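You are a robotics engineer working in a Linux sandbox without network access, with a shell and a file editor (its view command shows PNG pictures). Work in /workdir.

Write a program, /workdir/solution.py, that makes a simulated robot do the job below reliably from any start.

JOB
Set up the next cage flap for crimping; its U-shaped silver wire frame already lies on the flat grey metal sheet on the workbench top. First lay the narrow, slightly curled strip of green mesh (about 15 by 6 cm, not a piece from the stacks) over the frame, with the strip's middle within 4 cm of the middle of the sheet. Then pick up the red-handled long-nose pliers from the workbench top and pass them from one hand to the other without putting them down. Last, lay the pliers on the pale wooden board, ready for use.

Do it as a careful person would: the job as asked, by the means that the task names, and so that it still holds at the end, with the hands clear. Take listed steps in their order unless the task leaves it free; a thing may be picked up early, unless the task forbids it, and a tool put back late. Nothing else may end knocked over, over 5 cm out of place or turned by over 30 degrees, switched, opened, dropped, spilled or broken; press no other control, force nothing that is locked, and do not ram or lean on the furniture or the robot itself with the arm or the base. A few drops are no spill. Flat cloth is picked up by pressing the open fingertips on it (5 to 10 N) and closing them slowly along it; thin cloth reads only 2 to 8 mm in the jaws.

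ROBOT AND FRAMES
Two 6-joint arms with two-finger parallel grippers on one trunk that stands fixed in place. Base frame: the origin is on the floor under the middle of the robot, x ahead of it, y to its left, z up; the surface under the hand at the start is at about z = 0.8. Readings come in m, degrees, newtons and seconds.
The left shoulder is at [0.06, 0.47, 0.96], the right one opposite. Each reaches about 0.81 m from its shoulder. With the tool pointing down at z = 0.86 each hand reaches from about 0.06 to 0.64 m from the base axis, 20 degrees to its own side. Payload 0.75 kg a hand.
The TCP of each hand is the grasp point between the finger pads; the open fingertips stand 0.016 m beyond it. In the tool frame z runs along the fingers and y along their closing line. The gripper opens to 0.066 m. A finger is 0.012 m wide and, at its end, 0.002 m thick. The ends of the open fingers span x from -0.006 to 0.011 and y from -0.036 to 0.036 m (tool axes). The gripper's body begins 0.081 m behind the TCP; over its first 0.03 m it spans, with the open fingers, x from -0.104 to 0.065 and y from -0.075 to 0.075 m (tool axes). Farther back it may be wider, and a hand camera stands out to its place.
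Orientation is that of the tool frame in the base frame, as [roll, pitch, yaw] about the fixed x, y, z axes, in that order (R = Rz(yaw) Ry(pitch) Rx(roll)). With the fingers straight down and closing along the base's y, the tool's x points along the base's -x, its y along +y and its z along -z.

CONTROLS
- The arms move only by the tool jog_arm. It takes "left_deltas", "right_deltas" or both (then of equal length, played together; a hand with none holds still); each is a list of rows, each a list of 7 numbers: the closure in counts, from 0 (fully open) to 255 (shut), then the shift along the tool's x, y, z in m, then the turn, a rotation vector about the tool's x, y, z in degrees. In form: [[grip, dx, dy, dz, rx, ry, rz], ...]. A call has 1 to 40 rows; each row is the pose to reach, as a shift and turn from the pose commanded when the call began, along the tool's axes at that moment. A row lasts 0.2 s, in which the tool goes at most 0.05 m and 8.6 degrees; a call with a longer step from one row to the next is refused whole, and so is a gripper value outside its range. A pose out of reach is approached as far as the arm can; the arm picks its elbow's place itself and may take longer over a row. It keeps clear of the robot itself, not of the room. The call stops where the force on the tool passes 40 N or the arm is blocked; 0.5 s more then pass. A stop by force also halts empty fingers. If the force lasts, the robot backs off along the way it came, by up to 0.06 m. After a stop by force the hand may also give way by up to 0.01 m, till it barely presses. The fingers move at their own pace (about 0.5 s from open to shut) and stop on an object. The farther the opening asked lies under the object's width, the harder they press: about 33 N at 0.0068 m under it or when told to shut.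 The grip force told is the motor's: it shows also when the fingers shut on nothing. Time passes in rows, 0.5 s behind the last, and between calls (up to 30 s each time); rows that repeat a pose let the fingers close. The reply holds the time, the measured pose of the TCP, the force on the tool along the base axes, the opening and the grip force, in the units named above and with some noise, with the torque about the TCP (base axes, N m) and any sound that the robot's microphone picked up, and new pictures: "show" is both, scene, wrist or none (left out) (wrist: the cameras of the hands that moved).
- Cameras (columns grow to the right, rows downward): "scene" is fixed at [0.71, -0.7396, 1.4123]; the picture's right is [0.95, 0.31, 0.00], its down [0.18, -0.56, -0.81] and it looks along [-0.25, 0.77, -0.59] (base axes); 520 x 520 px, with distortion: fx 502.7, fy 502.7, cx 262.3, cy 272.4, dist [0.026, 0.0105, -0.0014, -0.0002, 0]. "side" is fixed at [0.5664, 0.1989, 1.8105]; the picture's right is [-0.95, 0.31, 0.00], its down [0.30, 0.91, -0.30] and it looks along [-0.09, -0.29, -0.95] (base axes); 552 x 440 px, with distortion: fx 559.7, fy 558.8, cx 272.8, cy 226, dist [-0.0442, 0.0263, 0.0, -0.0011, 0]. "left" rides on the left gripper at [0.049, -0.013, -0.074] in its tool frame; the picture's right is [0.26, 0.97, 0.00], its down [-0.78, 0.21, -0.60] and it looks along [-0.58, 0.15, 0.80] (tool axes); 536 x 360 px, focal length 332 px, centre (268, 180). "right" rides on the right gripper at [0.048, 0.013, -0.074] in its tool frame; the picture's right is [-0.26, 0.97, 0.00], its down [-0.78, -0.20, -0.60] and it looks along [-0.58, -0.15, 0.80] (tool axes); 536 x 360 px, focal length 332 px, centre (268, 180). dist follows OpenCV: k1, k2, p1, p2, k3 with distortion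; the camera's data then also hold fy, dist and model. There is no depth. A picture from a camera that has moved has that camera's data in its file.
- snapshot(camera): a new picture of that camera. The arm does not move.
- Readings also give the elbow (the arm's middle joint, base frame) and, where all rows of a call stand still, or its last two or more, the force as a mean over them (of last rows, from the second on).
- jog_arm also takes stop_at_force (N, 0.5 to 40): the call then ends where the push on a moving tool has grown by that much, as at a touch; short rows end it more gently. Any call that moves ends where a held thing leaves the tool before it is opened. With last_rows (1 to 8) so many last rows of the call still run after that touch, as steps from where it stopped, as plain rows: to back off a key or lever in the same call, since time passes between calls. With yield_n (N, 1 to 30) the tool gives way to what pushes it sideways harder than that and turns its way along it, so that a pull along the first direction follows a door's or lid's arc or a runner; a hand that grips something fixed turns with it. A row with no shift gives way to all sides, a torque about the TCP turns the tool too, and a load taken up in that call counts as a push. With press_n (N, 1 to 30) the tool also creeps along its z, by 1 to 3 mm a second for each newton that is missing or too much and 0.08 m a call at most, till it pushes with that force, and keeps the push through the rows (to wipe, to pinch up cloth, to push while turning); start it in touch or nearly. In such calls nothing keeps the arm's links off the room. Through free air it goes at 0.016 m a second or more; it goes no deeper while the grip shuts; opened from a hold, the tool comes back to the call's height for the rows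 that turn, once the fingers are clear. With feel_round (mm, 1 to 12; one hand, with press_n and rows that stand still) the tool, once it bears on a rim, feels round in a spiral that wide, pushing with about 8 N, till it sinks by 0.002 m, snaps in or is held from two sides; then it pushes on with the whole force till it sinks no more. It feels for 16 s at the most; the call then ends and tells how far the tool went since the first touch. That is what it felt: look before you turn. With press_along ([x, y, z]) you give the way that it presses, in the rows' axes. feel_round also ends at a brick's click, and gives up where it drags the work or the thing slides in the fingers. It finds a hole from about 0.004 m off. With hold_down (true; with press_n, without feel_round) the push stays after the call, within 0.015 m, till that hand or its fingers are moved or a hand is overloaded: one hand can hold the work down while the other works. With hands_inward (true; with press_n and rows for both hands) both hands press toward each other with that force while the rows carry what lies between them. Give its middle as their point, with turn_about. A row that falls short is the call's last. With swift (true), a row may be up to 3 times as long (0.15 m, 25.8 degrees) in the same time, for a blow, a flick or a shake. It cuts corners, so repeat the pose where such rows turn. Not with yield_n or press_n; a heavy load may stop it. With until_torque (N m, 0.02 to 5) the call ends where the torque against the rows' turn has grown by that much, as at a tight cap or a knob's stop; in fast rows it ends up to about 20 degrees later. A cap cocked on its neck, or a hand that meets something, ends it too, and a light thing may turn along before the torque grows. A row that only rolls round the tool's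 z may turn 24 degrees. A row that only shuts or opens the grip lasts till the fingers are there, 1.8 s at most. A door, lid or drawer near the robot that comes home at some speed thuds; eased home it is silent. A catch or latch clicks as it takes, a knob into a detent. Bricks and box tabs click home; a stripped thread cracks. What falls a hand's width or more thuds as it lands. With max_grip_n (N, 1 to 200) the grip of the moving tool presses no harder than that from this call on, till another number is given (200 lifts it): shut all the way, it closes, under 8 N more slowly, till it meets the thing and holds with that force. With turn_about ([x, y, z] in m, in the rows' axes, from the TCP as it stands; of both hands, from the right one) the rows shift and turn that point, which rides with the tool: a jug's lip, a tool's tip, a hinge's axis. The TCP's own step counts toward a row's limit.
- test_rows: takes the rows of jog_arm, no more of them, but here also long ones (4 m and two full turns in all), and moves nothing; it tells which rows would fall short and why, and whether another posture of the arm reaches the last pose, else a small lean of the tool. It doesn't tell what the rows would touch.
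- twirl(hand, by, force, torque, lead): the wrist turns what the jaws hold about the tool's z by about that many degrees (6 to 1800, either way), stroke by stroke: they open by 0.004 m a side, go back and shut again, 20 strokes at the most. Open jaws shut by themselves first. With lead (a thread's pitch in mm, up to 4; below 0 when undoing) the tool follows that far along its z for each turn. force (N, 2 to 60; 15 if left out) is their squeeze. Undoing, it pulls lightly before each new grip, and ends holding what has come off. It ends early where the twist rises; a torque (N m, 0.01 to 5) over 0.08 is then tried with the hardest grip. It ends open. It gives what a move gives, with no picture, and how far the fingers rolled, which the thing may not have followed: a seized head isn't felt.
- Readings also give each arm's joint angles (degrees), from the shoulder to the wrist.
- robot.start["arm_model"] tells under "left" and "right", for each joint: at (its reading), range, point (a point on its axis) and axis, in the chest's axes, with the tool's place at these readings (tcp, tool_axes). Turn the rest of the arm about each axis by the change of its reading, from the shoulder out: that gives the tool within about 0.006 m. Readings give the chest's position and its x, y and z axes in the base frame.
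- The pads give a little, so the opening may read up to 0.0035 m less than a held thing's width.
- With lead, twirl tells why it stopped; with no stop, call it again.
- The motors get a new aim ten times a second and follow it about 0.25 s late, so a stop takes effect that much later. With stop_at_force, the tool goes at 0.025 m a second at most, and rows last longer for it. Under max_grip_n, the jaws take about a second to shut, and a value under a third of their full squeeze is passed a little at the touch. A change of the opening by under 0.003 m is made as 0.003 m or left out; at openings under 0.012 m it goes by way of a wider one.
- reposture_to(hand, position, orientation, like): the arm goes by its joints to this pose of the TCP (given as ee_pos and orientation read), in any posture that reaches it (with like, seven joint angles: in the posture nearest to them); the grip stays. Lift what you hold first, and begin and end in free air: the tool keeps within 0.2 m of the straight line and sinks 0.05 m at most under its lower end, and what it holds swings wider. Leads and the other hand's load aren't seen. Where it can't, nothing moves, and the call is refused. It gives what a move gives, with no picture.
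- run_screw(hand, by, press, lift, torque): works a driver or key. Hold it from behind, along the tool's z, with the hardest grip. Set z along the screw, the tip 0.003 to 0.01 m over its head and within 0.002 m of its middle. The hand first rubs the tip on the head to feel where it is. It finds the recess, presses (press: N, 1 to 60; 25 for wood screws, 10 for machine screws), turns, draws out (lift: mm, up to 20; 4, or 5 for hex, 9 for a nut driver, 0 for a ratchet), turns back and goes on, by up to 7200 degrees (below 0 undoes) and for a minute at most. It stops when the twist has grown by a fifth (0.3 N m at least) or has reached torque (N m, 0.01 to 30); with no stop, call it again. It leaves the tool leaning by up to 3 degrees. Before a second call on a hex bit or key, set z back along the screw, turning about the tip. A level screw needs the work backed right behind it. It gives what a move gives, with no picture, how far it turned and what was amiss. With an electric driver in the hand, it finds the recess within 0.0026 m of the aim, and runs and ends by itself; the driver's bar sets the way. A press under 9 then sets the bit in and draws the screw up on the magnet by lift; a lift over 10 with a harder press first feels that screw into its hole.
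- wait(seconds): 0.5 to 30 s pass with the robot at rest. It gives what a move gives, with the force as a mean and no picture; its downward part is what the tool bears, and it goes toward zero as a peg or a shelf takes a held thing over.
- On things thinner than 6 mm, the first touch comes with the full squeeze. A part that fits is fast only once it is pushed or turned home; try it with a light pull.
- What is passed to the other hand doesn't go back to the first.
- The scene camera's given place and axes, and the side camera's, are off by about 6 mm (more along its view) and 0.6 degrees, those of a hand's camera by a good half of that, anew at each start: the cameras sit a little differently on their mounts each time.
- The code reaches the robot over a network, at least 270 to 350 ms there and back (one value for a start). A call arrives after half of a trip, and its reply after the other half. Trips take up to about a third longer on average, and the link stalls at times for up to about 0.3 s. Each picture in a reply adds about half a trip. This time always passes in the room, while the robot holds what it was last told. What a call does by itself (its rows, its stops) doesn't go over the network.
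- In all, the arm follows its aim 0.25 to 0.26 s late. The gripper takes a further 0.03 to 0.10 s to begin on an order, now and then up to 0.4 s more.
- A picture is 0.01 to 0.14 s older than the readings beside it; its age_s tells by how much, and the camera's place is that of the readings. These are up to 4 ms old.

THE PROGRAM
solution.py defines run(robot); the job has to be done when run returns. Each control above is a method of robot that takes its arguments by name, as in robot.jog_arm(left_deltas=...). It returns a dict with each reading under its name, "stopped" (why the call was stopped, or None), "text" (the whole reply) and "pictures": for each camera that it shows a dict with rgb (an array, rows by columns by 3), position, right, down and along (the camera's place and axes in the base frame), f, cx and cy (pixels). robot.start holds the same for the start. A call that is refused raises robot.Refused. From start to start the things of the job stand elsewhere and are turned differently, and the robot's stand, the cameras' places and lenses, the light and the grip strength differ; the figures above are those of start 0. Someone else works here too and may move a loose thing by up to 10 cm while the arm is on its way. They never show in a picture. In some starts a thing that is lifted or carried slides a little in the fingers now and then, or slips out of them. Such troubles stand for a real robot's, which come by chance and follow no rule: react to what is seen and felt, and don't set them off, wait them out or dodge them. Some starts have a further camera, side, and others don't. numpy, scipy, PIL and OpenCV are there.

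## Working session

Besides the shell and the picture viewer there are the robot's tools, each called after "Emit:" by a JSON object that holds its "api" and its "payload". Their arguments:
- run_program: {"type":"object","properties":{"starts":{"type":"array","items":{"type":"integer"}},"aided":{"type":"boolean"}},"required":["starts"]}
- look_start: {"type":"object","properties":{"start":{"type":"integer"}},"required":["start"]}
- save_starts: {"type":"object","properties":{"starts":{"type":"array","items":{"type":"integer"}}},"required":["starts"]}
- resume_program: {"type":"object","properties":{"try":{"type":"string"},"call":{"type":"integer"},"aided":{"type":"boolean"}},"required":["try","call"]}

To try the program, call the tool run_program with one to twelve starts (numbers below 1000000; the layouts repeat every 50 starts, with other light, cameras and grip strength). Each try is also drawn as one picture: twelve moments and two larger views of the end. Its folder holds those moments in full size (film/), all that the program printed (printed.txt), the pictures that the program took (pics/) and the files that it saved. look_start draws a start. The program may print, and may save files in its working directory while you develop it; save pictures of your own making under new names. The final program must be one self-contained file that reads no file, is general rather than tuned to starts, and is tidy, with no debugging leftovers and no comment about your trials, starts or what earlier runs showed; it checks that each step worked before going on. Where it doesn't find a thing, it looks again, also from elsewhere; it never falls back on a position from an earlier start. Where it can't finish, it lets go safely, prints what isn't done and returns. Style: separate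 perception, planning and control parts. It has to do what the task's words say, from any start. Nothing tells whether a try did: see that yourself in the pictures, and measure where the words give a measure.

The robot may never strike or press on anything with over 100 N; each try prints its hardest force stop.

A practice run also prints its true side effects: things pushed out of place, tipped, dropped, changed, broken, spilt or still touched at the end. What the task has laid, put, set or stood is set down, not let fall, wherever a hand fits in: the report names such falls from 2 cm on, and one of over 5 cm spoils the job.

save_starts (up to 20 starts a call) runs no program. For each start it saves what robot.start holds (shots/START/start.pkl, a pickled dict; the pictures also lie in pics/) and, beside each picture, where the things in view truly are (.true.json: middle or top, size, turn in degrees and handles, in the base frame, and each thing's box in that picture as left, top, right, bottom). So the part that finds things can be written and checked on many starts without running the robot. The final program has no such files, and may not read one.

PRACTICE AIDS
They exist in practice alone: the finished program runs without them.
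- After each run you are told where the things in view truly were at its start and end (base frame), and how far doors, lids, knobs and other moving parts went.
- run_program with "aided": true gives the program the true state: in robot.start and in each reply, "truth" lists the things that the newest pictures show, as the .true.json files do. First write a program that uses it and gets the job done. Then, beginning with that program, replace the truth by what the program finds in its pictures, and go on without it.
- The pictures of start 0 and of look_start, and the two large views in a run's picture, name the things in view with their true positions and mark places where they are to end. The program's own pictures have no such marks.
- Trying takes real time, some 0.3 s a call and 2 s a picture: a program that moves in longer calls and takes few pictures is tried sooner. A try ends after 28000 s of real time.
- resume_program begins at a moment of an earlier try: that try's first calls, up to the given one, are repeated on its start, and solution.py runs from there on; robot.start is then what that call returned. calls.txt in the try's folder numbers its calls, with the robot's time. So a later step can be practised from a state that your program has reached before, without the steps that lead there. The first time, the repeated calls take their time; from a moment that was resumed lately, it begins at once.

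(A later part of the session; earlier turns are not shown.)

```bash
cd /workdir; cat src/a_head.py src/b_geom.py src/c_calib.py
```

```text
"""Set up the next cage flap: mesh strip onto the wire frame, pliers hand to hand and onto the board.

The file has four parts: geometry (arm and camera models), perception, planning and control.
Lengths are in metres and angles in degrees, all in the robot's base frame.
"""
import itertools
from dataclasses import dataclass, replace
from functools import cached_property

import cv2
import numpy as np
from scipy.optimize import least_squares
from scipy.spatial.transform import Rotation

BENCH_Z = 0.80
UP = np.array([0.0, 0.0, 1.0])
HANDS = ("left", "right")


class Trouble(Exception):
    """A step did not work out; the message tells what was seen or felt."""


# ======================================================================================
# Geometry
# ======================================================================================

def rot(vector):
    """Rotation matrix of a rotation vector given in degrees."""
    return cv2.Rodrigues(np.radians(np.asarray(vector, float)))[0]


def rotvec(matrix):
    return Rotation.from_matrix(matrix).as_rotvec(degrees=True)


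def wrap(angle, period=360.0):
    return (angle + period / 2) % period - period / 2


def heading(angle):
    """Level unit vector at this angle from the base's x."""
    return np.array([np.cos(np.radians(angle)), np.sin(np.radians(angle)), 0.0])


def bearing(vector):
    return float(np.degrees(np.arctan2(vector[1], vector[0])))


@dataclass(frozen=True)
class Pose:
    p: np.ndarray
    R: np.ndarray

    def __matmul__(self, other):
        return Pose(self.p + self.R @ other.p, self.R @ other.R)

    def inverse(self):
        return Pose(-self.R.T @ self.p, self.R.T)

    def apply(self, points):
        return np.asarray(points, float) @ self.R.T + self.p

    def shifted(self, offset):
        return Pose(self.p + offset, self.R)

    def at_height(self, z):
        return Pose(np.array([self.p[0], self.p[1], z]), self.R)

    def toward(self, other, share):
        turn = rot(share * rotvec(other.R @ self.R.T))
        return Pose(self.p + share * (other.p - self.p), turn @ self.R)

    @property
    def yaw(self):
        return bearing(self.R[:, 0])


def flat_pose(x, y, z, yaw):
    """Pose of a thing that lies level, its long axis at this yaw."""
    return Pose(np.array([x, y, z], float), rot([0, 0, yaw]))


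def tool_axes(yaw, tilt=0.0, roll=0.0):
    """Fingers down, then leaning by tilt toward the heading yaw; the camera is on the rear side."""
    return rot([0, 0, yaw]) @ rot([0, -tilt, 0]) @ rot([roll, 0, 0]) @ np.diag([-1.0, 1.0, -1.0])


class ArmModel:
    """Kinematics of one arm in the angles (heading, shoulder, elbow, roll, pitch, spin)."""

    JOINTS = [0, 1, 3, 4, 5, 6]
    AXES = np.eye(3)[[2, 1, 1, 0, 1, 0]]
    FLANGE = np.array([[0.0, 0.0, 1.0], [0.0, 1.0, 0.0], [-1.0, 0.0, 0.0]])

    def __init__(self, start, hand):
        model = start["arm_model"][hand]
        chest = Pose(np.array(start["chest position"]), np.array(start["chest axes"]).T)
        shoulder, elbow, wrist = chest.apply(np.array(model["point"])[[1, 3, 5]])
        tool = chest @ Pose(np.array(model["tcp"]), np.array(model["tool_axes"]).T)
        self.shoulder = shoulder
        self.upper = np.linalg.norm(elbow - shoulder)
        self.fore = np.linalg.norm(wrist - elbow)
        self.hand = np.linalg.norm(tool.p - wrist)
        angles = self.solve(tool)
        given_axes = np.array(model["axis"])[self.JOINTS] @ chest.R.T
        self.signs = np.sign(np.sum(self.chain(angles)[1] * given_axes, axis=1))
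        self.zero = angles - self.signs * np.array(model["at"])[self.JOINTS]
        ends = self.signs[:, None] * np.array(model["range"])[self.JOINTS] + self.zero[:, None]
        self.low, self.high = ends.min(axis=1), ends.max(axis=1)

    def from_readings(self, readings, position):
        """The angles from the joints' readings, refined by the finer reading of the tool's position."""
        angles = self.signs * np.array(readings)[self.JOINTS] + self.zero
        tool, axes, points = self.chain(angles)
        levers = np.radians(np.cross(axes, tool.p - points))
        return angles + levers @ np.linalg.solve(levers.T @ levers + 1e-6 * np.eye(3), position - tool.p)

    def to_readings(self, angles):
        readings = np.zeros(7)
        readings[self.JOINTS] = (angles - self.zero) * self.signs
        return readings

    def chain(self, angles):
        """The tool's pose, and the direction of and a point on each joint's axis."""
        links = (0.0, self.upper, self.fore, 0.0, 0.0, self.hand)
        R, p, axes, points = np.eye(3), self.shoulder, [], []
        for axis, angle, link in zip(self.AXES, angles, links):
            axes.append(R @ axis)
            points.append(p)
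            R = R @ rot(axis * angle)
            p = p + link * R[:, 0]
        return Pose(p, R @ self.FLANGE), np.array(axes), np.array(points)

    def pose(self, angles):
        return self.chain(angles)[0]

    def slack(self, pose):
        """How much farther the wrist could go from the shoulder than this pose asks."""
        wrist = pose.p - self.hand * pose.R[:, 2]
        return self.upper + self.fore - np.linalg.norm(wrist - self.shoulder)

    def solve(self, pose):
        """Elbow-up angles of a pose; of one out of reach, those of the arm stretched toward it."""
        w = pose.p - self.hand * pose.R[:, 2] - self.shoulder
        cosine = (w @ w - self.upper ** 2 - self.fore ** 2) / (2 * self.upper * self.fore)
        elbow = np.arccos(np.clip(cosine, -1, 1))
        shoulder = -np.arctan2(w[2], np.hypot(w[0], w[1])) - np.arctan2(
            self.fore * np.sin(elbow), self.upper + self.fore * np.cos(elbow))
        arm = np.array([bearing(w), np.degrees(shoulder), np.degrees(elbow)])
        m = (rot([0, 0, arm[0]]) @ rot([0, arm[1] + arm[2], 0])).T @ pose.R @ self.FLANGE.T
        wrist = [np.arctan2(m[1, 0], -m[2, 0]), np.arccos(np.clip(m[0, 0], -1, 1)),
                 np.arctan2(m[0, 1], m[0, 2])]
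        return np.r_[arm, np.degrees(wrist)]

    def in_range(self, angles, margin):
        return bool(np.all(angles > self.low + margin) and np.all(angles < self.high - margin))


class View:
    """A picture together with the pose of the camera that took it."""

    def __init__(self, picture, pose=None):
        self.rgb = np.ascontiguousarray(picture["rgb"])
        self.focal = np.array([picture["f"], picture.get("fy", picture["f"])])
        self.centre = np.array([picture["cx"], picture["cy"]])
        self.dist = np.array(picture.get("dist", np.zeros(5)), float)
        if pose is None:
            u, _, vt = np.linalg.svd(np.array([picture[k] for k in ("right", "down", "along")]).T)
            pose = Pose(np.array(picture["position"], float), u @ vt)
        self.pose = pose

    def project(self, points):
        """Pixels of points; those behind the camera or far to its side get pixels off the picture."""
        c = (np.asarray(points, float) - self.pose.p) @ self.pose.R
        flat = np.clip(c[..., :2] / np.maximum(c[..., 2:], 1e-4), -2, 2)
        if self.dist.any():
            k1, k2, p1, p2, k3 = self.dist
            x, y = flat[..., 0], flat[..., 1]
            r2 = np.minimum(x * x + y * y, 1.0)
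            radial = 1 + r2 * (k1 + r2 * (k2 + r2 * k3))
            flat = np.stack([x * radial + 2 * p1 * x * y + p2 * (r2 + 2 * x * x),
                             y * radial + p1 * (r2 + 2 * y * y) + 2 * p2 * x * y], axis=-1)
        return flat * self.focal + self.centre

    def rays(self, pixels):
        """Unit vectors from the camera through pixels."""
        flat = cv2.undistortPoints(((pixels - self.centre) / self.focal)[:, None], np.eye(3), self.dist)
        rays = np.c_[flat[:, 0], np.ones(len(pixels))] @ self.pose.R.T
        return rays / np.linalg.norm(rays, axis=1, keepdims=True)

    def sample(self, image, points):
        """The image's values where a 2-D array of points appears; zero off the picture."""
        return cv2.remap(image, self.project(points).astype(np.float32), None, cv2.INTER_LINEAR)


# ======================================================================================
# Perception: where the hands and cameras truly are, from the seams between the planks
# ======================================================================================

PLANK_WIDTH = 0.10
FULL_OPENING = 0.066
TIP_OUTLINE = np.array([[0.0107, 0.0344, 0.0073], [0.0078, 0.034, 0.016], [-0.0028, 0.034, 0.016],
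                        [-0.0045, 0.034, 0.0052]])


def bench_grid(x_range, y_range, step, z=BENCH_Z):
    """Points of a level grid: rows run along x, columns along y."""
    step_x, step_y = np.broadcast_to(step, 2)
    x, y = np.meshgrid(np.arange(*x_range, step_x), np.arange(*y_range, step_y), indexing="ij")
    return np.stack([x, y, np.full_like(x, z)], axis=-1)


def seam_points(view):
    """Bench points that lie on a thin pale line with wood on both sides."""
    x, y, z = view.pose.p
    if z - BENCH_Z > 0.45:
        grid = bench_grid((0.2, 0.9), (-0.5, 0.5), (0.002, 0.001))
    else:
        span = np.clip(3.5 * (z - BENCH_Z), 0.3, 0.6)
        grid = bench_grid((x - span, x + span), (y - span, y + span), (0.002, 0.001))
    side = 6
    seen = view.sample(np.ones(view.rgb.shape[:2], np.float32), grid) > 0.99
    seen = cv2.erode(seen.astype(np.uint8), np.ones((3, 2 * side + 5), np.uint8)) > 0
    top = cv2.GaussianBlur(view.sample(view.rgb, grid).astype(np.float32), (0, 0), 1.0)
    log = np.log(top + 8)
    green, warmth = log[..., 1], log[..., 0] - log[..., 2]
    ridge = green - np.maximum(np.roll(green, side, 1), np.roll(green, -side, 1))
    wooden = np.minimum(np.roll(warmth, side, 1), np.roll(warmth, -side, 1)) > 0.12
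    crest = (green >= np.roll(green, 1, 1)) & (green > np.roll(green, -1, 1))
    i, j = np.nonzero(seen & wooden & crest & (ridge > 0.15) & (warmth > 0.03))
    offsets = np.arange(-side, side + 1)
    profile = top[i[:, None], np.clip(j[:, None] + offsets, 0, top.shape[1] - 1), 1]
    base = np.maximum(profile[:, :1], profile[:, -1:])
    weight = np.clip(profile - 0.7 * base - 0.3 * profile[:, side:side + 1], 0, None)
    return grid[i, j, :2] + np.outer(0.001 * (weight @ offsets) / (weight.sum(1) + 1e-9), [0, 1])


def find_seams(view):
    """Each seam in the picture, best first, as the camera's rays to two points of it."""
    points, seams = seam_points(view), []
    while len(points) >= 20 and len(seams) < 10:
        x, y = points[:, 0] - view.pose.p[0], points[:, 1] - view.pose.p[1]
        votes, line = 0, None
        for slope in np.arange(-0.3, 0.3, 0.005):
            counts = np.bincount(np.round((y - slope * x + 3.0) / 0.001).astype(int))
            counts = np.convolve(counts, np.ones(3), "same")
            if counts.max() > votes:
                votes, line = counts.max(), (slope, counts.argmax() * 0.001 - 3.0)
        if votes < 20:
            break
        for width in (0.002, 0.0015):
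            miss = np.abs(y - np.polyval(line, x))
            line = np.polyfit(x[miss < width], y[miss < width], 1)
        ends = np.percentile(x[miss < width], [10, 90])
        rays = np.c_[ends, np.polyval(line, ends), [BENCH_Z - view.pose.p[2]] * 2] @ view.pose.R
        seams.append(rays / np.linalg.norm(rays, axis=1, keepdims=True))
        points = points[miss > 0.008]
    return seams


def tip_outline(side):
    """Outline of a fully open finger's end in the tool frame; side is the sign of its y."""
    return TIP_OUTLINE * [1, side, 1]


def find_tip(shade, outline):
    """By how many pixels a fingertip lies off its expected outline, in a picture of log brightness."""
    reach, total = 28, 0.0
    shifts = np.mgrid[-reach:reach:0.5, -reach:reach:0.5].astype(np.float32)
    for a, b in zip(outline[:-1], outline[1:]):
        normal = np.array([b[1] - a[1], a[0] - b[0]]) / np.linalg.norm(b - a)
        normal *= np.sign(normal @ (a + b - 2 * outline.mean(axis=0)))
        edge = sum(side * cv2.remap(shade, shifts[1] + np.float32(u), shifts[0] + np.float32(v), cv2.INTER_LINEAR)
                   for side in (1, -1) for u, v in np.linspace(a, b, 10)[1:-1] + 1.2 * side * normal)
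        total = total + np.sqrt(np.maximum(edge / 8, 0))
    row, column = np.unravel_index(np.argmax(total), total.shape)
    return shifts[::-1, row, column] if total[row, column] > 1.2 else None


class Calibration:
    """Estimates each arm's joint offsets, sag and camera seat from the seams and the fingertips.

    The seams run along x, one plank apart. The state holds where one of them lies and, for each
    hand, six joint offsets, six sag factors, and a turn and a shift of the camera in the tool frame.
    """

    HAND_SPREAD = np.r_[1.2, 1.2, 1.2, 3.0, 3.0, 3.0, 0.0, 0.7, 1.5, 1.5, 1.5, 0.0,
                        [0.4] * 3, [0.0035] * 3] + 1e-6
    HAND_JITTER = np.r_[[0.15] * 3, [0.0006] * 3]
    FIXED_JITTER = np.r_[[0.7] * 3, [0.008] * 3]
    RAY_NOISE = 0.002
    TIP_NOISE = 0.8

    def __init__(self, start, models):
        self.models = models
        self.mounts = {}
        for hand in HANDS:
            read = Pose(np.array(start[f"{hand}_ee_pos"]), Rotation.from_euler(
                "xyz", start[f"{hand}_orientation"], degrees=True).as_matrix())
            self.mounts[hand] = read.inverse() @ View(start["pictures"][hand]).pose
        self.slots = {"left": slice(1, 19), "right": slice(19, 37)}
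        self.spread = np.r_[1.0, self.HAND_SPREAD, self.HAND_SPREAD]
        self.state = np.zeros(37)
        self.covariance = np.diag(self.spread ** 2)
        self.shots, self.tips = [], []

    def offsets(self, hand, angles):
        """True minus read joint angles, and each joint's lever for the hand's weight."""
        tool, axes, points = self.models[hand].chain(angles)
        levers = np.sum(np.cross(tool.p - points, -UP) * axes, axis=1)
        own = self.state[self.slots[hand]]
        return own[:6] + own[6:12] * levers, levers

    def tool(self, hand, angles):
        return self.models[hand].pose(angles + self.offsets(hand, angles)[0])

    def readings_for(self, hand, pose):
        """The angles that the joints read when the tool truly has this pose."""
        true = self.models[hand].solve(pose)
        return true - self.offsets(hand, true)[0]

    def mount(self, hand):
        own, given = self.state[self.slots[hand]], self.mounts[hand]
        return Pose(given.p + own[15:18], rot(own[12:15]) @ given.R)

    def camera(self, hand, angles):
        """The camera's pose, and how its turn and its shift from the seams depend on the state."""
        offsets, levers = self.offsets(hand, angles)
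        tool, axes, points = self.models[hand].chain(angles + offsets)
        pose = tool @ self.mount(hand)
        joints = np.vstack([axes.T, np.radians(np.cross(axes, pose.p - points)).T])
        jacobian = np.zeros((6, len(self.state)))
        jacobian[4, 0] = -1.0
        jacobian[:, self.slots[hand]] = np.hstack([joints, joints * levers, np.kron(np.eye(2), tool.R)])
        return pose, jacobian

    def misses(self, pose, seams):
        """Angles (rad) by which rays miss their seams, and their slopes in the camera's turn and shift."""
        values, slopes = [], []
        for rays, index in seams:
            to_seam = np.array([0.0, self.state[0] + index * PLANK_WIDTH - pose.p[1], BENCH_Z - pose.p[2]])
            normal = np.cross([1.0, 0.0, 0.0], to_seam) / np.linalg.norm(to_seam)
            for ray in rays @ pose.R.T:
                values.append(normal @ ray)
                slopes.append(np.r_[np.radians(np.cross(ray, normal)),
                                    normal * (to_seam @ ray) / (to_seam @ to_seam)])
        return np.array(values), np.array(slopes)

    def adjust(self, pose, doubt, seams):
        """The likeliest camera pose for these numbered seams, and its chi-square."""
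        change, moved, cost = np.zeros(6), pose, 0.0
        for _ in range(3 if seams else 0):
            values, slopes = self.misses(moved, seams)
            surprise = slopes @ change - values
            noise = slopes @ doubt @ slopes.T + self.RAY_NOISE ** 2 * np.eye(len(values))
            weighted = np.linalg.solve(noise, surprise)
            change, cost = doubt @ slopes.T @ weighted, surprise @ weighted
            moved = Pose(pose.p + change[3:], rot(change[:3]) @ pose.R)
        return moved, cost

    @staticmethod
    def seam_y(pose, rays):
        directions = rays @ pose.R.T
        return np.mean(pose.p[1] + directions[:, 1] * (BENCH_Z - pose.p[2]) / directions[:, 2])

    def number(self, pose, doubt, found):
        """Give the found lines their seam numbers and drop those that are no seams."""
        best_score, best = 0.0, []
        for skip, slip in itertools.product((0, 1), (0, -1, 1)):
            taken, moved, cost = [], pose, 0.0
            for rays in found[skip:]:
                index = round((self.seam_y(moved, rays) - self.state[0]) / PLANK_WIDTH)
                trial = taken + [(rays, index + (0 if taken else slip))]
                trial_pose, trial_cost = self.adjust(pose, doubt, trial)
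                if trial_cost < cost + 14:
                    taken, moved, cost = trial, trial_pose, trial_cost
            if 15 * len(taken) - cost > best_score:
                best_score, best = 15 * len(taken) - cost, taken
        return best

    def tip_miss(self, hand, picture, point, pixel):
        """By how much a point of the tool misses its pixel, and how that depends on the state."""
        mount, design = self.mount(hand), np.zeros((2, len(self.state)))
        miss = View(picture, mount).project(point) - pixel
        for k, step in enumerate(1e-5 * np.eye(6)):
            moved = View(picture, Pose(mount.p + step[3:], rot(step[:3]) @ mount.R))
            design[:, self.slots[hand].start + 12 + k] = (moved.project(point) - pixel - miss) / 1e-5
        return miss, design

    def refit(self):
        for _ in range(2):
            normal = np.diag(self.spread ** -2.0)
            pull = -normal @ self.state
            for hand, angles, seams in self.shots:
                pose, jacobian = self.camera(hand, angles)
                values, slopes = self.misses(pose, seams)
                noise = (slopes * self.HAND_JITTER ** 2) @ slopes.T + self.RAY_NOISE ** 2 * np.eye(len(values))
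                design = slopes @ jacobian
                normal += design.T @ np.linalg.solve(noise, design)
                pull -= design.T @ np.linalg.solve(noise, values)
            for hand, picture, point, pixel in self.tips:
                miss, design = self.tip_miss(hand, picture, point, pixel)
                normal += design.T @ design / self.TIP_NOISE ** 2
                pull -= design.T @ miss / self.TIP_NOISE ** 2
            self.covariance = np.linalg.inv(normal)
            self.state += self.covariance @ pull

    def learn(self, hand, angles, picture):
        """Take in a hand camera's picture, made with the hand free in the air."""
        pose, jacobian = self.camera(hand, angles)
        found = find_seams(View(picture, pose))
        if found and not self.shots:
            self.state[0] = self.seam_y(pose, found[0])
        doubt = jacobian @ self.covariance @ jacobian.T + np.diag(self.HAND_JITTER ** 2)
        seams = self.number(pose, doubt, found)
        if seams:
            self.shots.append((hand, angles, seams))
            self.refit()

    def learn_tips(self, hand, pictures):
        """Take in where the open fingertips are; the mean of several pictures blurs all else away."""
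        shade = np.mean([np.log(p["rgb"].mean(axis=2, dtype=np.float32) + 8) for p in pictures], axis=0)
        shade = cv2.GaussianBlur(shade, (0, 0), 0.8)
        for _ in range(2):
            view = View(pictures[0], self.mount(hand))
            self.tips = [tip for tip in self.tips if tip[0] != hand]
            for side in (1, -1):
                shift = find_tip(shade, view.project(tip_outline(side)))
                middle = tip_outline(side)[1:3].mean(axis=0)
                if shift is not None:
                    self.tips.append((hand, pictures[0], middle, view.project(middle) + shift))
            self.refit()

    def fixed_view(self, picture):
        """A fixed camera's view, its pose set right by the seams."""
        view, doubt = View(picture), np.diag(self.FIXED_JITTER ** 2)
        if not self.shots:
            return view
        seams = self.number(view.pose, doubt, find_seams(view))
        return View(picture, self.adjust(view.pose, doubt, seams)[0])
```

```bash
cd /workdir; cat src/d_see.py
```

```text
# ======================================================================================
# Perception: the things on the bench
# ======================================================================================

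BENCH_AREA = ((0.16, 0.92), (-0.50, 0.50))
MAP_STEP = 0.0045
WOOD_TONE = np.array([0.24, 0.0, -0.21], np.float32)
CUBE = np.array(list(itertools.product((-1.0, 1.0), repeat=3)))
FINGER = np.array([[x, y, 0.017] for x in (-0.004, 0.010) for y in (0.0, 0.004)]
                  + [[x, y, -0.05] for x in (-0.018, 0.027) for y in (0.0, 0.035)])
GRIPPER = np.array([[x, y, z] for x, y, z in [(-0.104, 0.03, -0.10), (-0.09, 0.03, -0.14), (0.077, 0.035, -0.10),
                                              (0.06, 0.035, -0.14), (0.025, 0.075, -0.08), (-0.025, 0.075, -0.08),
                                              (0.03, 0.06, -0.05), (-0.02, 0.06, -0.05)] for y in (y, -y)])


def fingers(tool, opening):
    return [tool.apply((FINGER + [0, opening / 2, 0]) * [1, side, 1]) for side in (1, -1)]


def arm_parts(calibration, hand, angles, opening):
    """Sets of points whose hulls together cover an arm."""
    tool = calibration.tool(hand, angles)
    shoulder, elbow, wrist = calibration.models[hand].chain(angles)[2][[1, 2, 4]]
    spine = np.vstack([np.linspace(shoulder, elbow, 5), np.linspace(elbow, wrist, 5), tool.apply([[0, 0, -0.13]])])
    return fingers(tool, opening) + [tool.apply(GRIPPER)] + [point + 0.045 * CUBE for point in spine]


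class Sight(View):
    """A view that knows which of its pixels the robot itself covers."""

    def __init__(self, picture, pose, parts):
        super().__init__(picture, pose)
        self.tones = np.log(cv2.GaussianBlur(self.rgb.astype(np.float32), (0, 0), 0.6) + 8)
        self.clear = np.ones(self.rgb.shape[:2], np.float32)
        for part in parts:
            if np.all((part - self.pose.p) @ self.pose.R[:, 2] > 0.005):
                cv2.fillConvexPoly(self.clear, cv2.convexHull(self.project(part).round().astype(np.int32)), 0)
        self.clear = cv2.erode(self.clear, np.ones((5, 5)), borderValue=0)
        grid = bench_grid((0.3, 0.8), (-0.4, 0.4), 0.01)
        tones = self.sample(self.tones, grid)
        wood = tones[(self.sample(self.clear, grid) > 0.99) & (wood_cue(tones) > 0.5)]
        if len(wood) > 50:
            wood = wood[yellowness(wood) < np.percentile(yellowness(wood), 20) + 0.06]
            self.tones += WOOD_TONE - np.median(wood, axis=0)
        else:
            self.tones -= np.median(self.tones[..., 1])


def ramp(values, zero, one):
    return np.clip((values - zero) / (one - zero), 0, 1)


def warmth(tones):
    return tones[..., 0] - tones[..., 1]


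def yellowness(tones):
    return tones[..., 1] - tones[..., 2] - warmth(tones)


def wood_cue(tones):
    return ramp(warmth(tones), 0.10, 0.18) * ramp(warmth(tones), 0.7, 0.5)


def sheet_cue(tones):
    return ramp(np.abs(warmth(tones) + 0.02), 0.17, 0.11) * ramp(tones[..., 1], -1.3, -0.9)


def board_cue(tones):
    """Wood of a yellower hue than the bench's, or so bright that it looks white."""
    yellow = ramp(yellowness(tones), 0.0, 0.05) * ramp(warmth(tones), 0.02, 0.06) * ramp(tones[..., 1], -0.6, -0.3)
    white = ramp(np.abs(warmth(tones) - 0.01), 0.1, 0.06) * ramp(tones[..., 1], 0.15, 0.4)
    return np.maximum(yellow, white)


def red_cue(tones):
    """Red, also where a sheen turns it toward purple."""
    blueness = np.minimum(tones[..., 2] - tones[..., 1] + 0.2, 0.6)
    return ramp(np.minimum(warmth(tones) + blueness, 4 * warmth(tones)), 0.45, 0.75)


def wire_cue(tones):
    """Thin lines that are both greener and darker than what lies round them."""
    kernel = np.ones((5, 5), np.uint8)
    greener = cv2.morphologyEx(warmth(tones), cv2.MORPH_BLACKHAT, kernel)
    darker = cv2.morphologyEx(tones[..., 0], cv2.MORPH_BLACKHAT, kernel)
    return np.clip(np.minimum(4 * greener, 3 * darker), 0, 1)


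def mesh_cue(tones):
    """Wires close together, with the bench or the sheet showing through."""
    return ramp(cv2.blur(wire_cue(tones), (9, 9)), 0.04, 0.12) * ramp(cv2.blur(warmth(tones), (9, 9)), -0.25, -0.15)


def silver_cue(tones):
    """Thin lines that are brighter than what lies round them and, unlike the seams, not warm."""
    brighter = cv2.morphologyEx(tones[..., 2], cv2.MORPH_TOPHAT, np.ones((5, 5), np.uint8))
    return ramp(brighter, 0.1, 0.3) * ramp(tones[..., 0] - tones[..., 2], 0.15, 0.05)


def evidence(sights, cue, grid):
    """The cue on a grid, from -1 to 1 and mostly by the sharpest sights; 0 where none sees."""
    total, weight = 0.0, 1e-9
    for sight in sights:
        offset = (grid - sight.pose.p).astype(np.float32)
        sharpness = sight.focal[0] ** 2 * 1e-6 * np.abs(offset[..., 2]) / np.sum(offset ** 2, axis=-1) ** 1.5
        share = (sight.sample(sight.clear, grid) > 0.99) * sharpness ** 2
        total = total + share * (2 * cue(sight.sample(sight.tones, grid)) - 1)
        weight = weight + share
    return (total / weight).astype(np.float32)


@dataclass(frozen=True)
class Pattern:
    """How a thing looks from above: its cue shows at the inner points and not at the outer ones."""
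    cue: object
    height: float
    inner: np.ndarray
    outer: np.ndarray
    enough: float
    period: float = 180.0
    arch: float = 0.0

    def kernel(self, turn, step, half):
        kernel = np.zeros((2 * half + 1, 2 * half + 1), np.float32)
        for points, weight in ((self.inner, 0.5), (self.outer, -0.5)):
            cells = np.round(points @ rot([0, 0, turn])[:2, :2].T / step).astype(int) + half
            np.add.at(kernel, tuple(cells.T), weight / len(points))
        return kernel

    def match(self, sights, frame, reach, step, turns):
        """The best pose within reach of a frame and at these turns from it, and its score (1 at best)."""
        half = int(np.linalg.norm(self.outer, axis=1).max() / step) + 2
        spans = np.round(np.broadcast_to(reach, 2) / step).astype(int)
        u, v = step * np.mgrid[-half - spans[0]:half + spans[0] + 1, -half - spans[1]:half + spans[1] + 1]
        surface = np.stack([u, v, -self.arch * np.minimum((2 * u / STRIP_SIZE[0]) ** 2, 1.0)], axis=-1)
        image = cv2.GaussianBlur(evidence(sights, self.cue, frame.apply(surface)), (0, 0), 0.8)
        found = []
        for turn in turns:
            scores = cv2.matchTemplate(image, self.kernel(turn, step, half), cv2.TM_CCORR)
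            _, score, _, (column, row) = cv2.minMaxLoc(scores)
            found.append((score, turn, *((row, column) - spans) * step))
        score, turn, du, dv = max(found)
        return frame @ flat_pose(du, dv, 0.0, turn), score

    def search(self, sights, near=None, reach=0.15):
        """The best pose on the whole bench, or within reach of a place, and its score."""
        if near is None:
            near, reach = np.mean(BENCH_AREA, axis=1), np.ptp(BENCH_AREA, axis=1) / 2
        frame = flat_pose(near[0], near[1], BENCH_Z + self.height, 0.0)
        pose, _ = self.match(sights, frame, reach, 0.0015, np.arange(0.0, self.period, 7.5))
        return self.match(sights, pose, 0.012, 0.0015, np.arange(-6.0, 6.1, 1.0))


def lattice(us, vs):
    return np.array(list(itertools.product(us, vs)))


def block(size, spacing=0.002):
    """Points that fill a rectangle about the origin."""
    return lattice(*(np.linspace(-side / 2, side / 2, int(side / spacing) + 1) for side in size))


def slab_pattern(cue, height, size, rim, enough):
    around = block(size + 2 * rim)
    return Pattern(cue, height, block(size - 0.002), around[np.any(np.abs(around) > size / 2 + 0.001, axis=1)], enough)


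def grid_pattern():
    """The strip wire by wire: the cue shows on the wires, and neither between nor beside them."""
    long_wires, cross_wires = MESH_PITCH * np.arange(-2, 3), MESH_PITCH * np.arange(-5.5, 6)
    along, across = np.arange(-0.071, 0.072, 0.001), np.arange(-0.029, 0.030, 0.001)
    gaps = np.r_[MESH_PITCH * np.arange(-2.5, 3), -3 * MESH_PITCH, 3 * MESH_PITCH]
    return Pattern(wire_cue, 0.0133, np.vstack([lattice(along, long_wires), lattice(cross_wires, across)]),
                   np.vstack([lattice(along, gaps), lattice(MESH_PITCH * np.r_[-6.5, -6:7, 6.5], across)]),
                   0.1, arch=0.0127)


def handle_balls(hinge=0.0):
    """Balls that make up the two red handles, in the pliers' frame; the second swings on the hinge."""
    u = np.linspace(HANDLE[0, 0], HANDLE[-1, 0], 36)
    v, radii = (np.interp(-u, -HANDLE[:, 0], HANDLE[:, k]) for k in (1, 2))
    fixed = np.c_[u, v, 0 * u]
    return np.vstack([fixed, fixed * [1, -1, 1] @ rot([0, 0, -hinge]).T]), np.r_[radii, radii]


def handles_pattern():
    centres, radii = handle_balls()
    points = block((0.24, 0.08), 0.001)
    gap = np.min(np.linalg.norm(points[:, None] - centres[:, :2], axis=2) - radii, axis=1)
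    return Pattern(red_cue, PLIERS_HEIGHT, points[gap < 0], points[(gap > 0.002) & (gap < 0.012)], 0.35, 360.0)


SHEET_SIZE = np.array([0.25, 0.185])
BOARD_SIZE, BOARD_HEIGHT = np.array([0.24, 0.14]), 0.015
STRIP_SIZE, MESH_PITCH = np.array([0.146, 0.061]), 0.0127
PLIERS_HEIGHT, HANDLE_FLATNESS = 0.007, 0.72
HANDLE = np.array([[-0.0307, -0.0118, 0.0053], [-0.038, -0.0143, 0.0045], [-0.056, -0.0188, 0.0050],
                   [-0.073, -0.0207, 0.0049], [-0.0955, -0.0203, 0.0042]])
HANDLES_MIDDLE = np.array([-0.06, 0.0, 0.0])
SHEET = slab_pattern(sheet_cue, 0.002, SHEET_SIZE, 0.02, 0.5)
BOARD = slab_pattern(board_cue, BOARD_HEIGHT, BOARD_SIZE, 0.02, 0.45)
STRIP = slab_pattern(mesh_cue, 0.009, STRIP_SIZE, 0.02, 0.4)
STRIP_WIRES = grid_pattern()
PLIERS = handles_pattern()
PATTERNS = {"sheet": SHEET, "board": BOARD, "strip": STRIP, "pliers": PLIERS}


def fit_strip(sight, guess, reach):
    """The strip's pose from its wires, near a guess; None if they aren't there."""
    pose, score = STRIP_WIRES.match([sight], guess, reach, 0.001, np.arange(-5.0, 5.1, 1.0))
    if score < STRIP_WIRES.enough:
        return None
    return STRIP_WIRES.match([sight], pose, 0.002, 0.0006, np.arange(-1.0, 1.1, 0.5))[0]


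def frame_middle(sight, sheet):
    """The middle of the silver wire that lies on the sheet, in the sheet's frame."""
    grid = bench_grid(*np.outer(SHEET_SIZE / 2 - 0.01, [-1, 1]), 0.001, 0.001)
    wire = grid[evidence([sight], silver_cue, sheet.apply(grid)) > 0.5]
    if len(wire) < 100:
        raise Trouble("the wire frame did not show on the sheet")
    return wire.mean(axis=0)


def red_contours(sight):
    red = ((red_cue(sight.tones) > 0.5) & (sight.clear > 0)).astype(np.uint8)
    contours = cv2.findContours(cv2.morphologyEx(red, cv2.MORPH_CLOSE, np.ones((3, 3))),
                                cv2.RETR_EXTERNAL, cv2.CHAIN_APPROX_NONE)[0]
    return [line for line in contours if len(line) > 15]


def red_patches(sight):
    """A mask of what is red, together with the sheen that it encloses."""
    return cv2.drawContours(np.zeros_like(sight.clear), red_contours(sight), -1, 1.0, cv2.FILLED)


def red_outline(sight):
    """Rays along the outlines of red patches, but for where the robot or the picture's edge cuts them."""
    pixels = np.vstack([np.zeros((0, 2), int)] + [line[:, 0] for line in red_contours(sight)])
    pixels = pixels[cv2.erode(sight.clear, np.ones((5, 5)))[pixels[:, 1], pixels[:, 0]] > 0]
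    return sight.rays(pixels.astype(float)) if len(pixels) else np.zeros((0, 3))


def outline_misses(pose, hinge, sight, rays):
    """By how much rays pass outside the handles, and how far along them that is."""
    centres, radii = handle_balls(hinge)
    squash = np.array([1.0, 1.0, HANDLE_FLATNESS])
    to_centres = centres - pose.inverse().apply(sight.pose.p) * squash
    directions = rays @ pose.R * squash
    along = directions @ to_centres.T / np.linalg.norm(directions, axis=1, keepdims=True)
    misses = np.sqrt(np.maximum(np.sum(to_centres ** 2, axis=1) - along ** 2, 1e-12)) - radii
    return misses.min(axis=1), np.linalg.norm(to_centres, axis=1).mean()


def redness(pose, hinge, sights):
    """Of the handles' points that these sights should show, the share that is red."""
    points = pose.apply(handle_balls(hinge)[0])[None]
    seen = np.array([sight.sample(sight.clear, points)[0] > 0.99 for sight in sights])
    red = np.array([sight.sample(red_patches(sight), points)[0] > 0.5 for sight in sights])
    return (seen & red).sum() / max(seen.sum(), 20)


def fit_pliers(sights, guess, shift_spread, turn_spread):
    """The pliers' pose from the handles' outlines, near a guess with this spread; None if they aren't there."""
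    spread = np.r_[np.broadcast_to(shift_spread, 3), np.broadcast_to(turn_spread, 3), 2.0]
    outlines = [(sight, red_outline(sight)) for sight in sights]
    middle = guess.apply(HANDLES_MIDDLE)

    def unpack(state):
        change = state * spread
        turn = rot(change[3:6])
        return Pose(middle + change[:3] + turn @ (guess.p - middle), turn @ guess.R), change[6]

    def residuals(state, chosen, slack):
        parts = [state]
        for sight, rays in chosen:
            misses, distance = outline_misses(*unpack(state), sight, rays)
            misses = misses / np.hypot(slack, distance / sight.focal[0])
            parts.append(0.5 * np.sign(misses) * np.sqrt(np.log1p(misses ** 2)))
        return np.concatenate(parts)

    state = np.zeros(7)
    for slack, gate in ((0.006, 0.03), (0.002, 0.012), (0.0004, 0.005)):
        near = [(sight, rays[outline_misses(*unpack(state), sight, rays)[0] < gate]) for sight, rays in outlines]
        chosen = [(sight, rays[::len(rays) // 150 + 1]) for sight, rays in near if len(rays) > 20]
        state = least_squares(residuals, state, args=(chosen, slack), max_nfev=20).x
    pose, hinge = unpack(state)
    return pose if redness(pose, hinge, sights) > 0.6 else None


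def handles_overlap(before, after, pliers):
    """How well the red handles coincide in two sights of the hand that holds them, from 0 to 1."""
    hull = before.project(pliers.apply((handle_balls()[0][:, None] + 0.012 * CUBE).reshape(-1, 3)))
    around = cv2.fillConvexPoly(np.zeros_like(before.clear), cv2.convexHull(hull.astype(np.int32)), 1) > 0
    one, other = ((red_cue(sight.tones) > 0.5) & around for sight in (before, after))
    return (one & other).sum() / max((one | other).sum(), 1)


def covers(pose, size, points):
    """How far inside a level rectangle each point is; below zero for those outside."""
    return np.min(size / 2 - np.abs(pose.inverse().apply(points)[..., :2]), axis=-1)


def clutter_heights(sights, things):
    """A map of what else stands on the bench: wires count as low, and all that isn't wood as tall."""
    grid = bench_grid(*BENCH_AREA, MAP_STEP / 3, BENCH_Z + 0.003)
    wires = cv2.dilate((evidence(sights, silver_cue, grid) > -0.3).astype(np.uint8), np.ones((3, 3)))
    tall = cv2.blur(evidence(sights, wood_cue, grid), (11, 11)) < -0.01
    heights = np.where(tall, 0.25, 0.004 * wires)
    for name, size in (("sheet", SHEET_SIZE), ("board", BOARD_SIZE), ("strip", STRIP_SIZE), ("pliers", (0.2, 0.06))):
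        own = covers(things[name], np.array(size), grid) > -0.025
        heights[own] = 0.004 * wires[own] if name == "sheet" else 0.0
    heights[grid[..., 0] < things["sheet"].p[0] - SHEET_SIZE[0] / 2] = 0.0
    return heights[::3, ::3]
```

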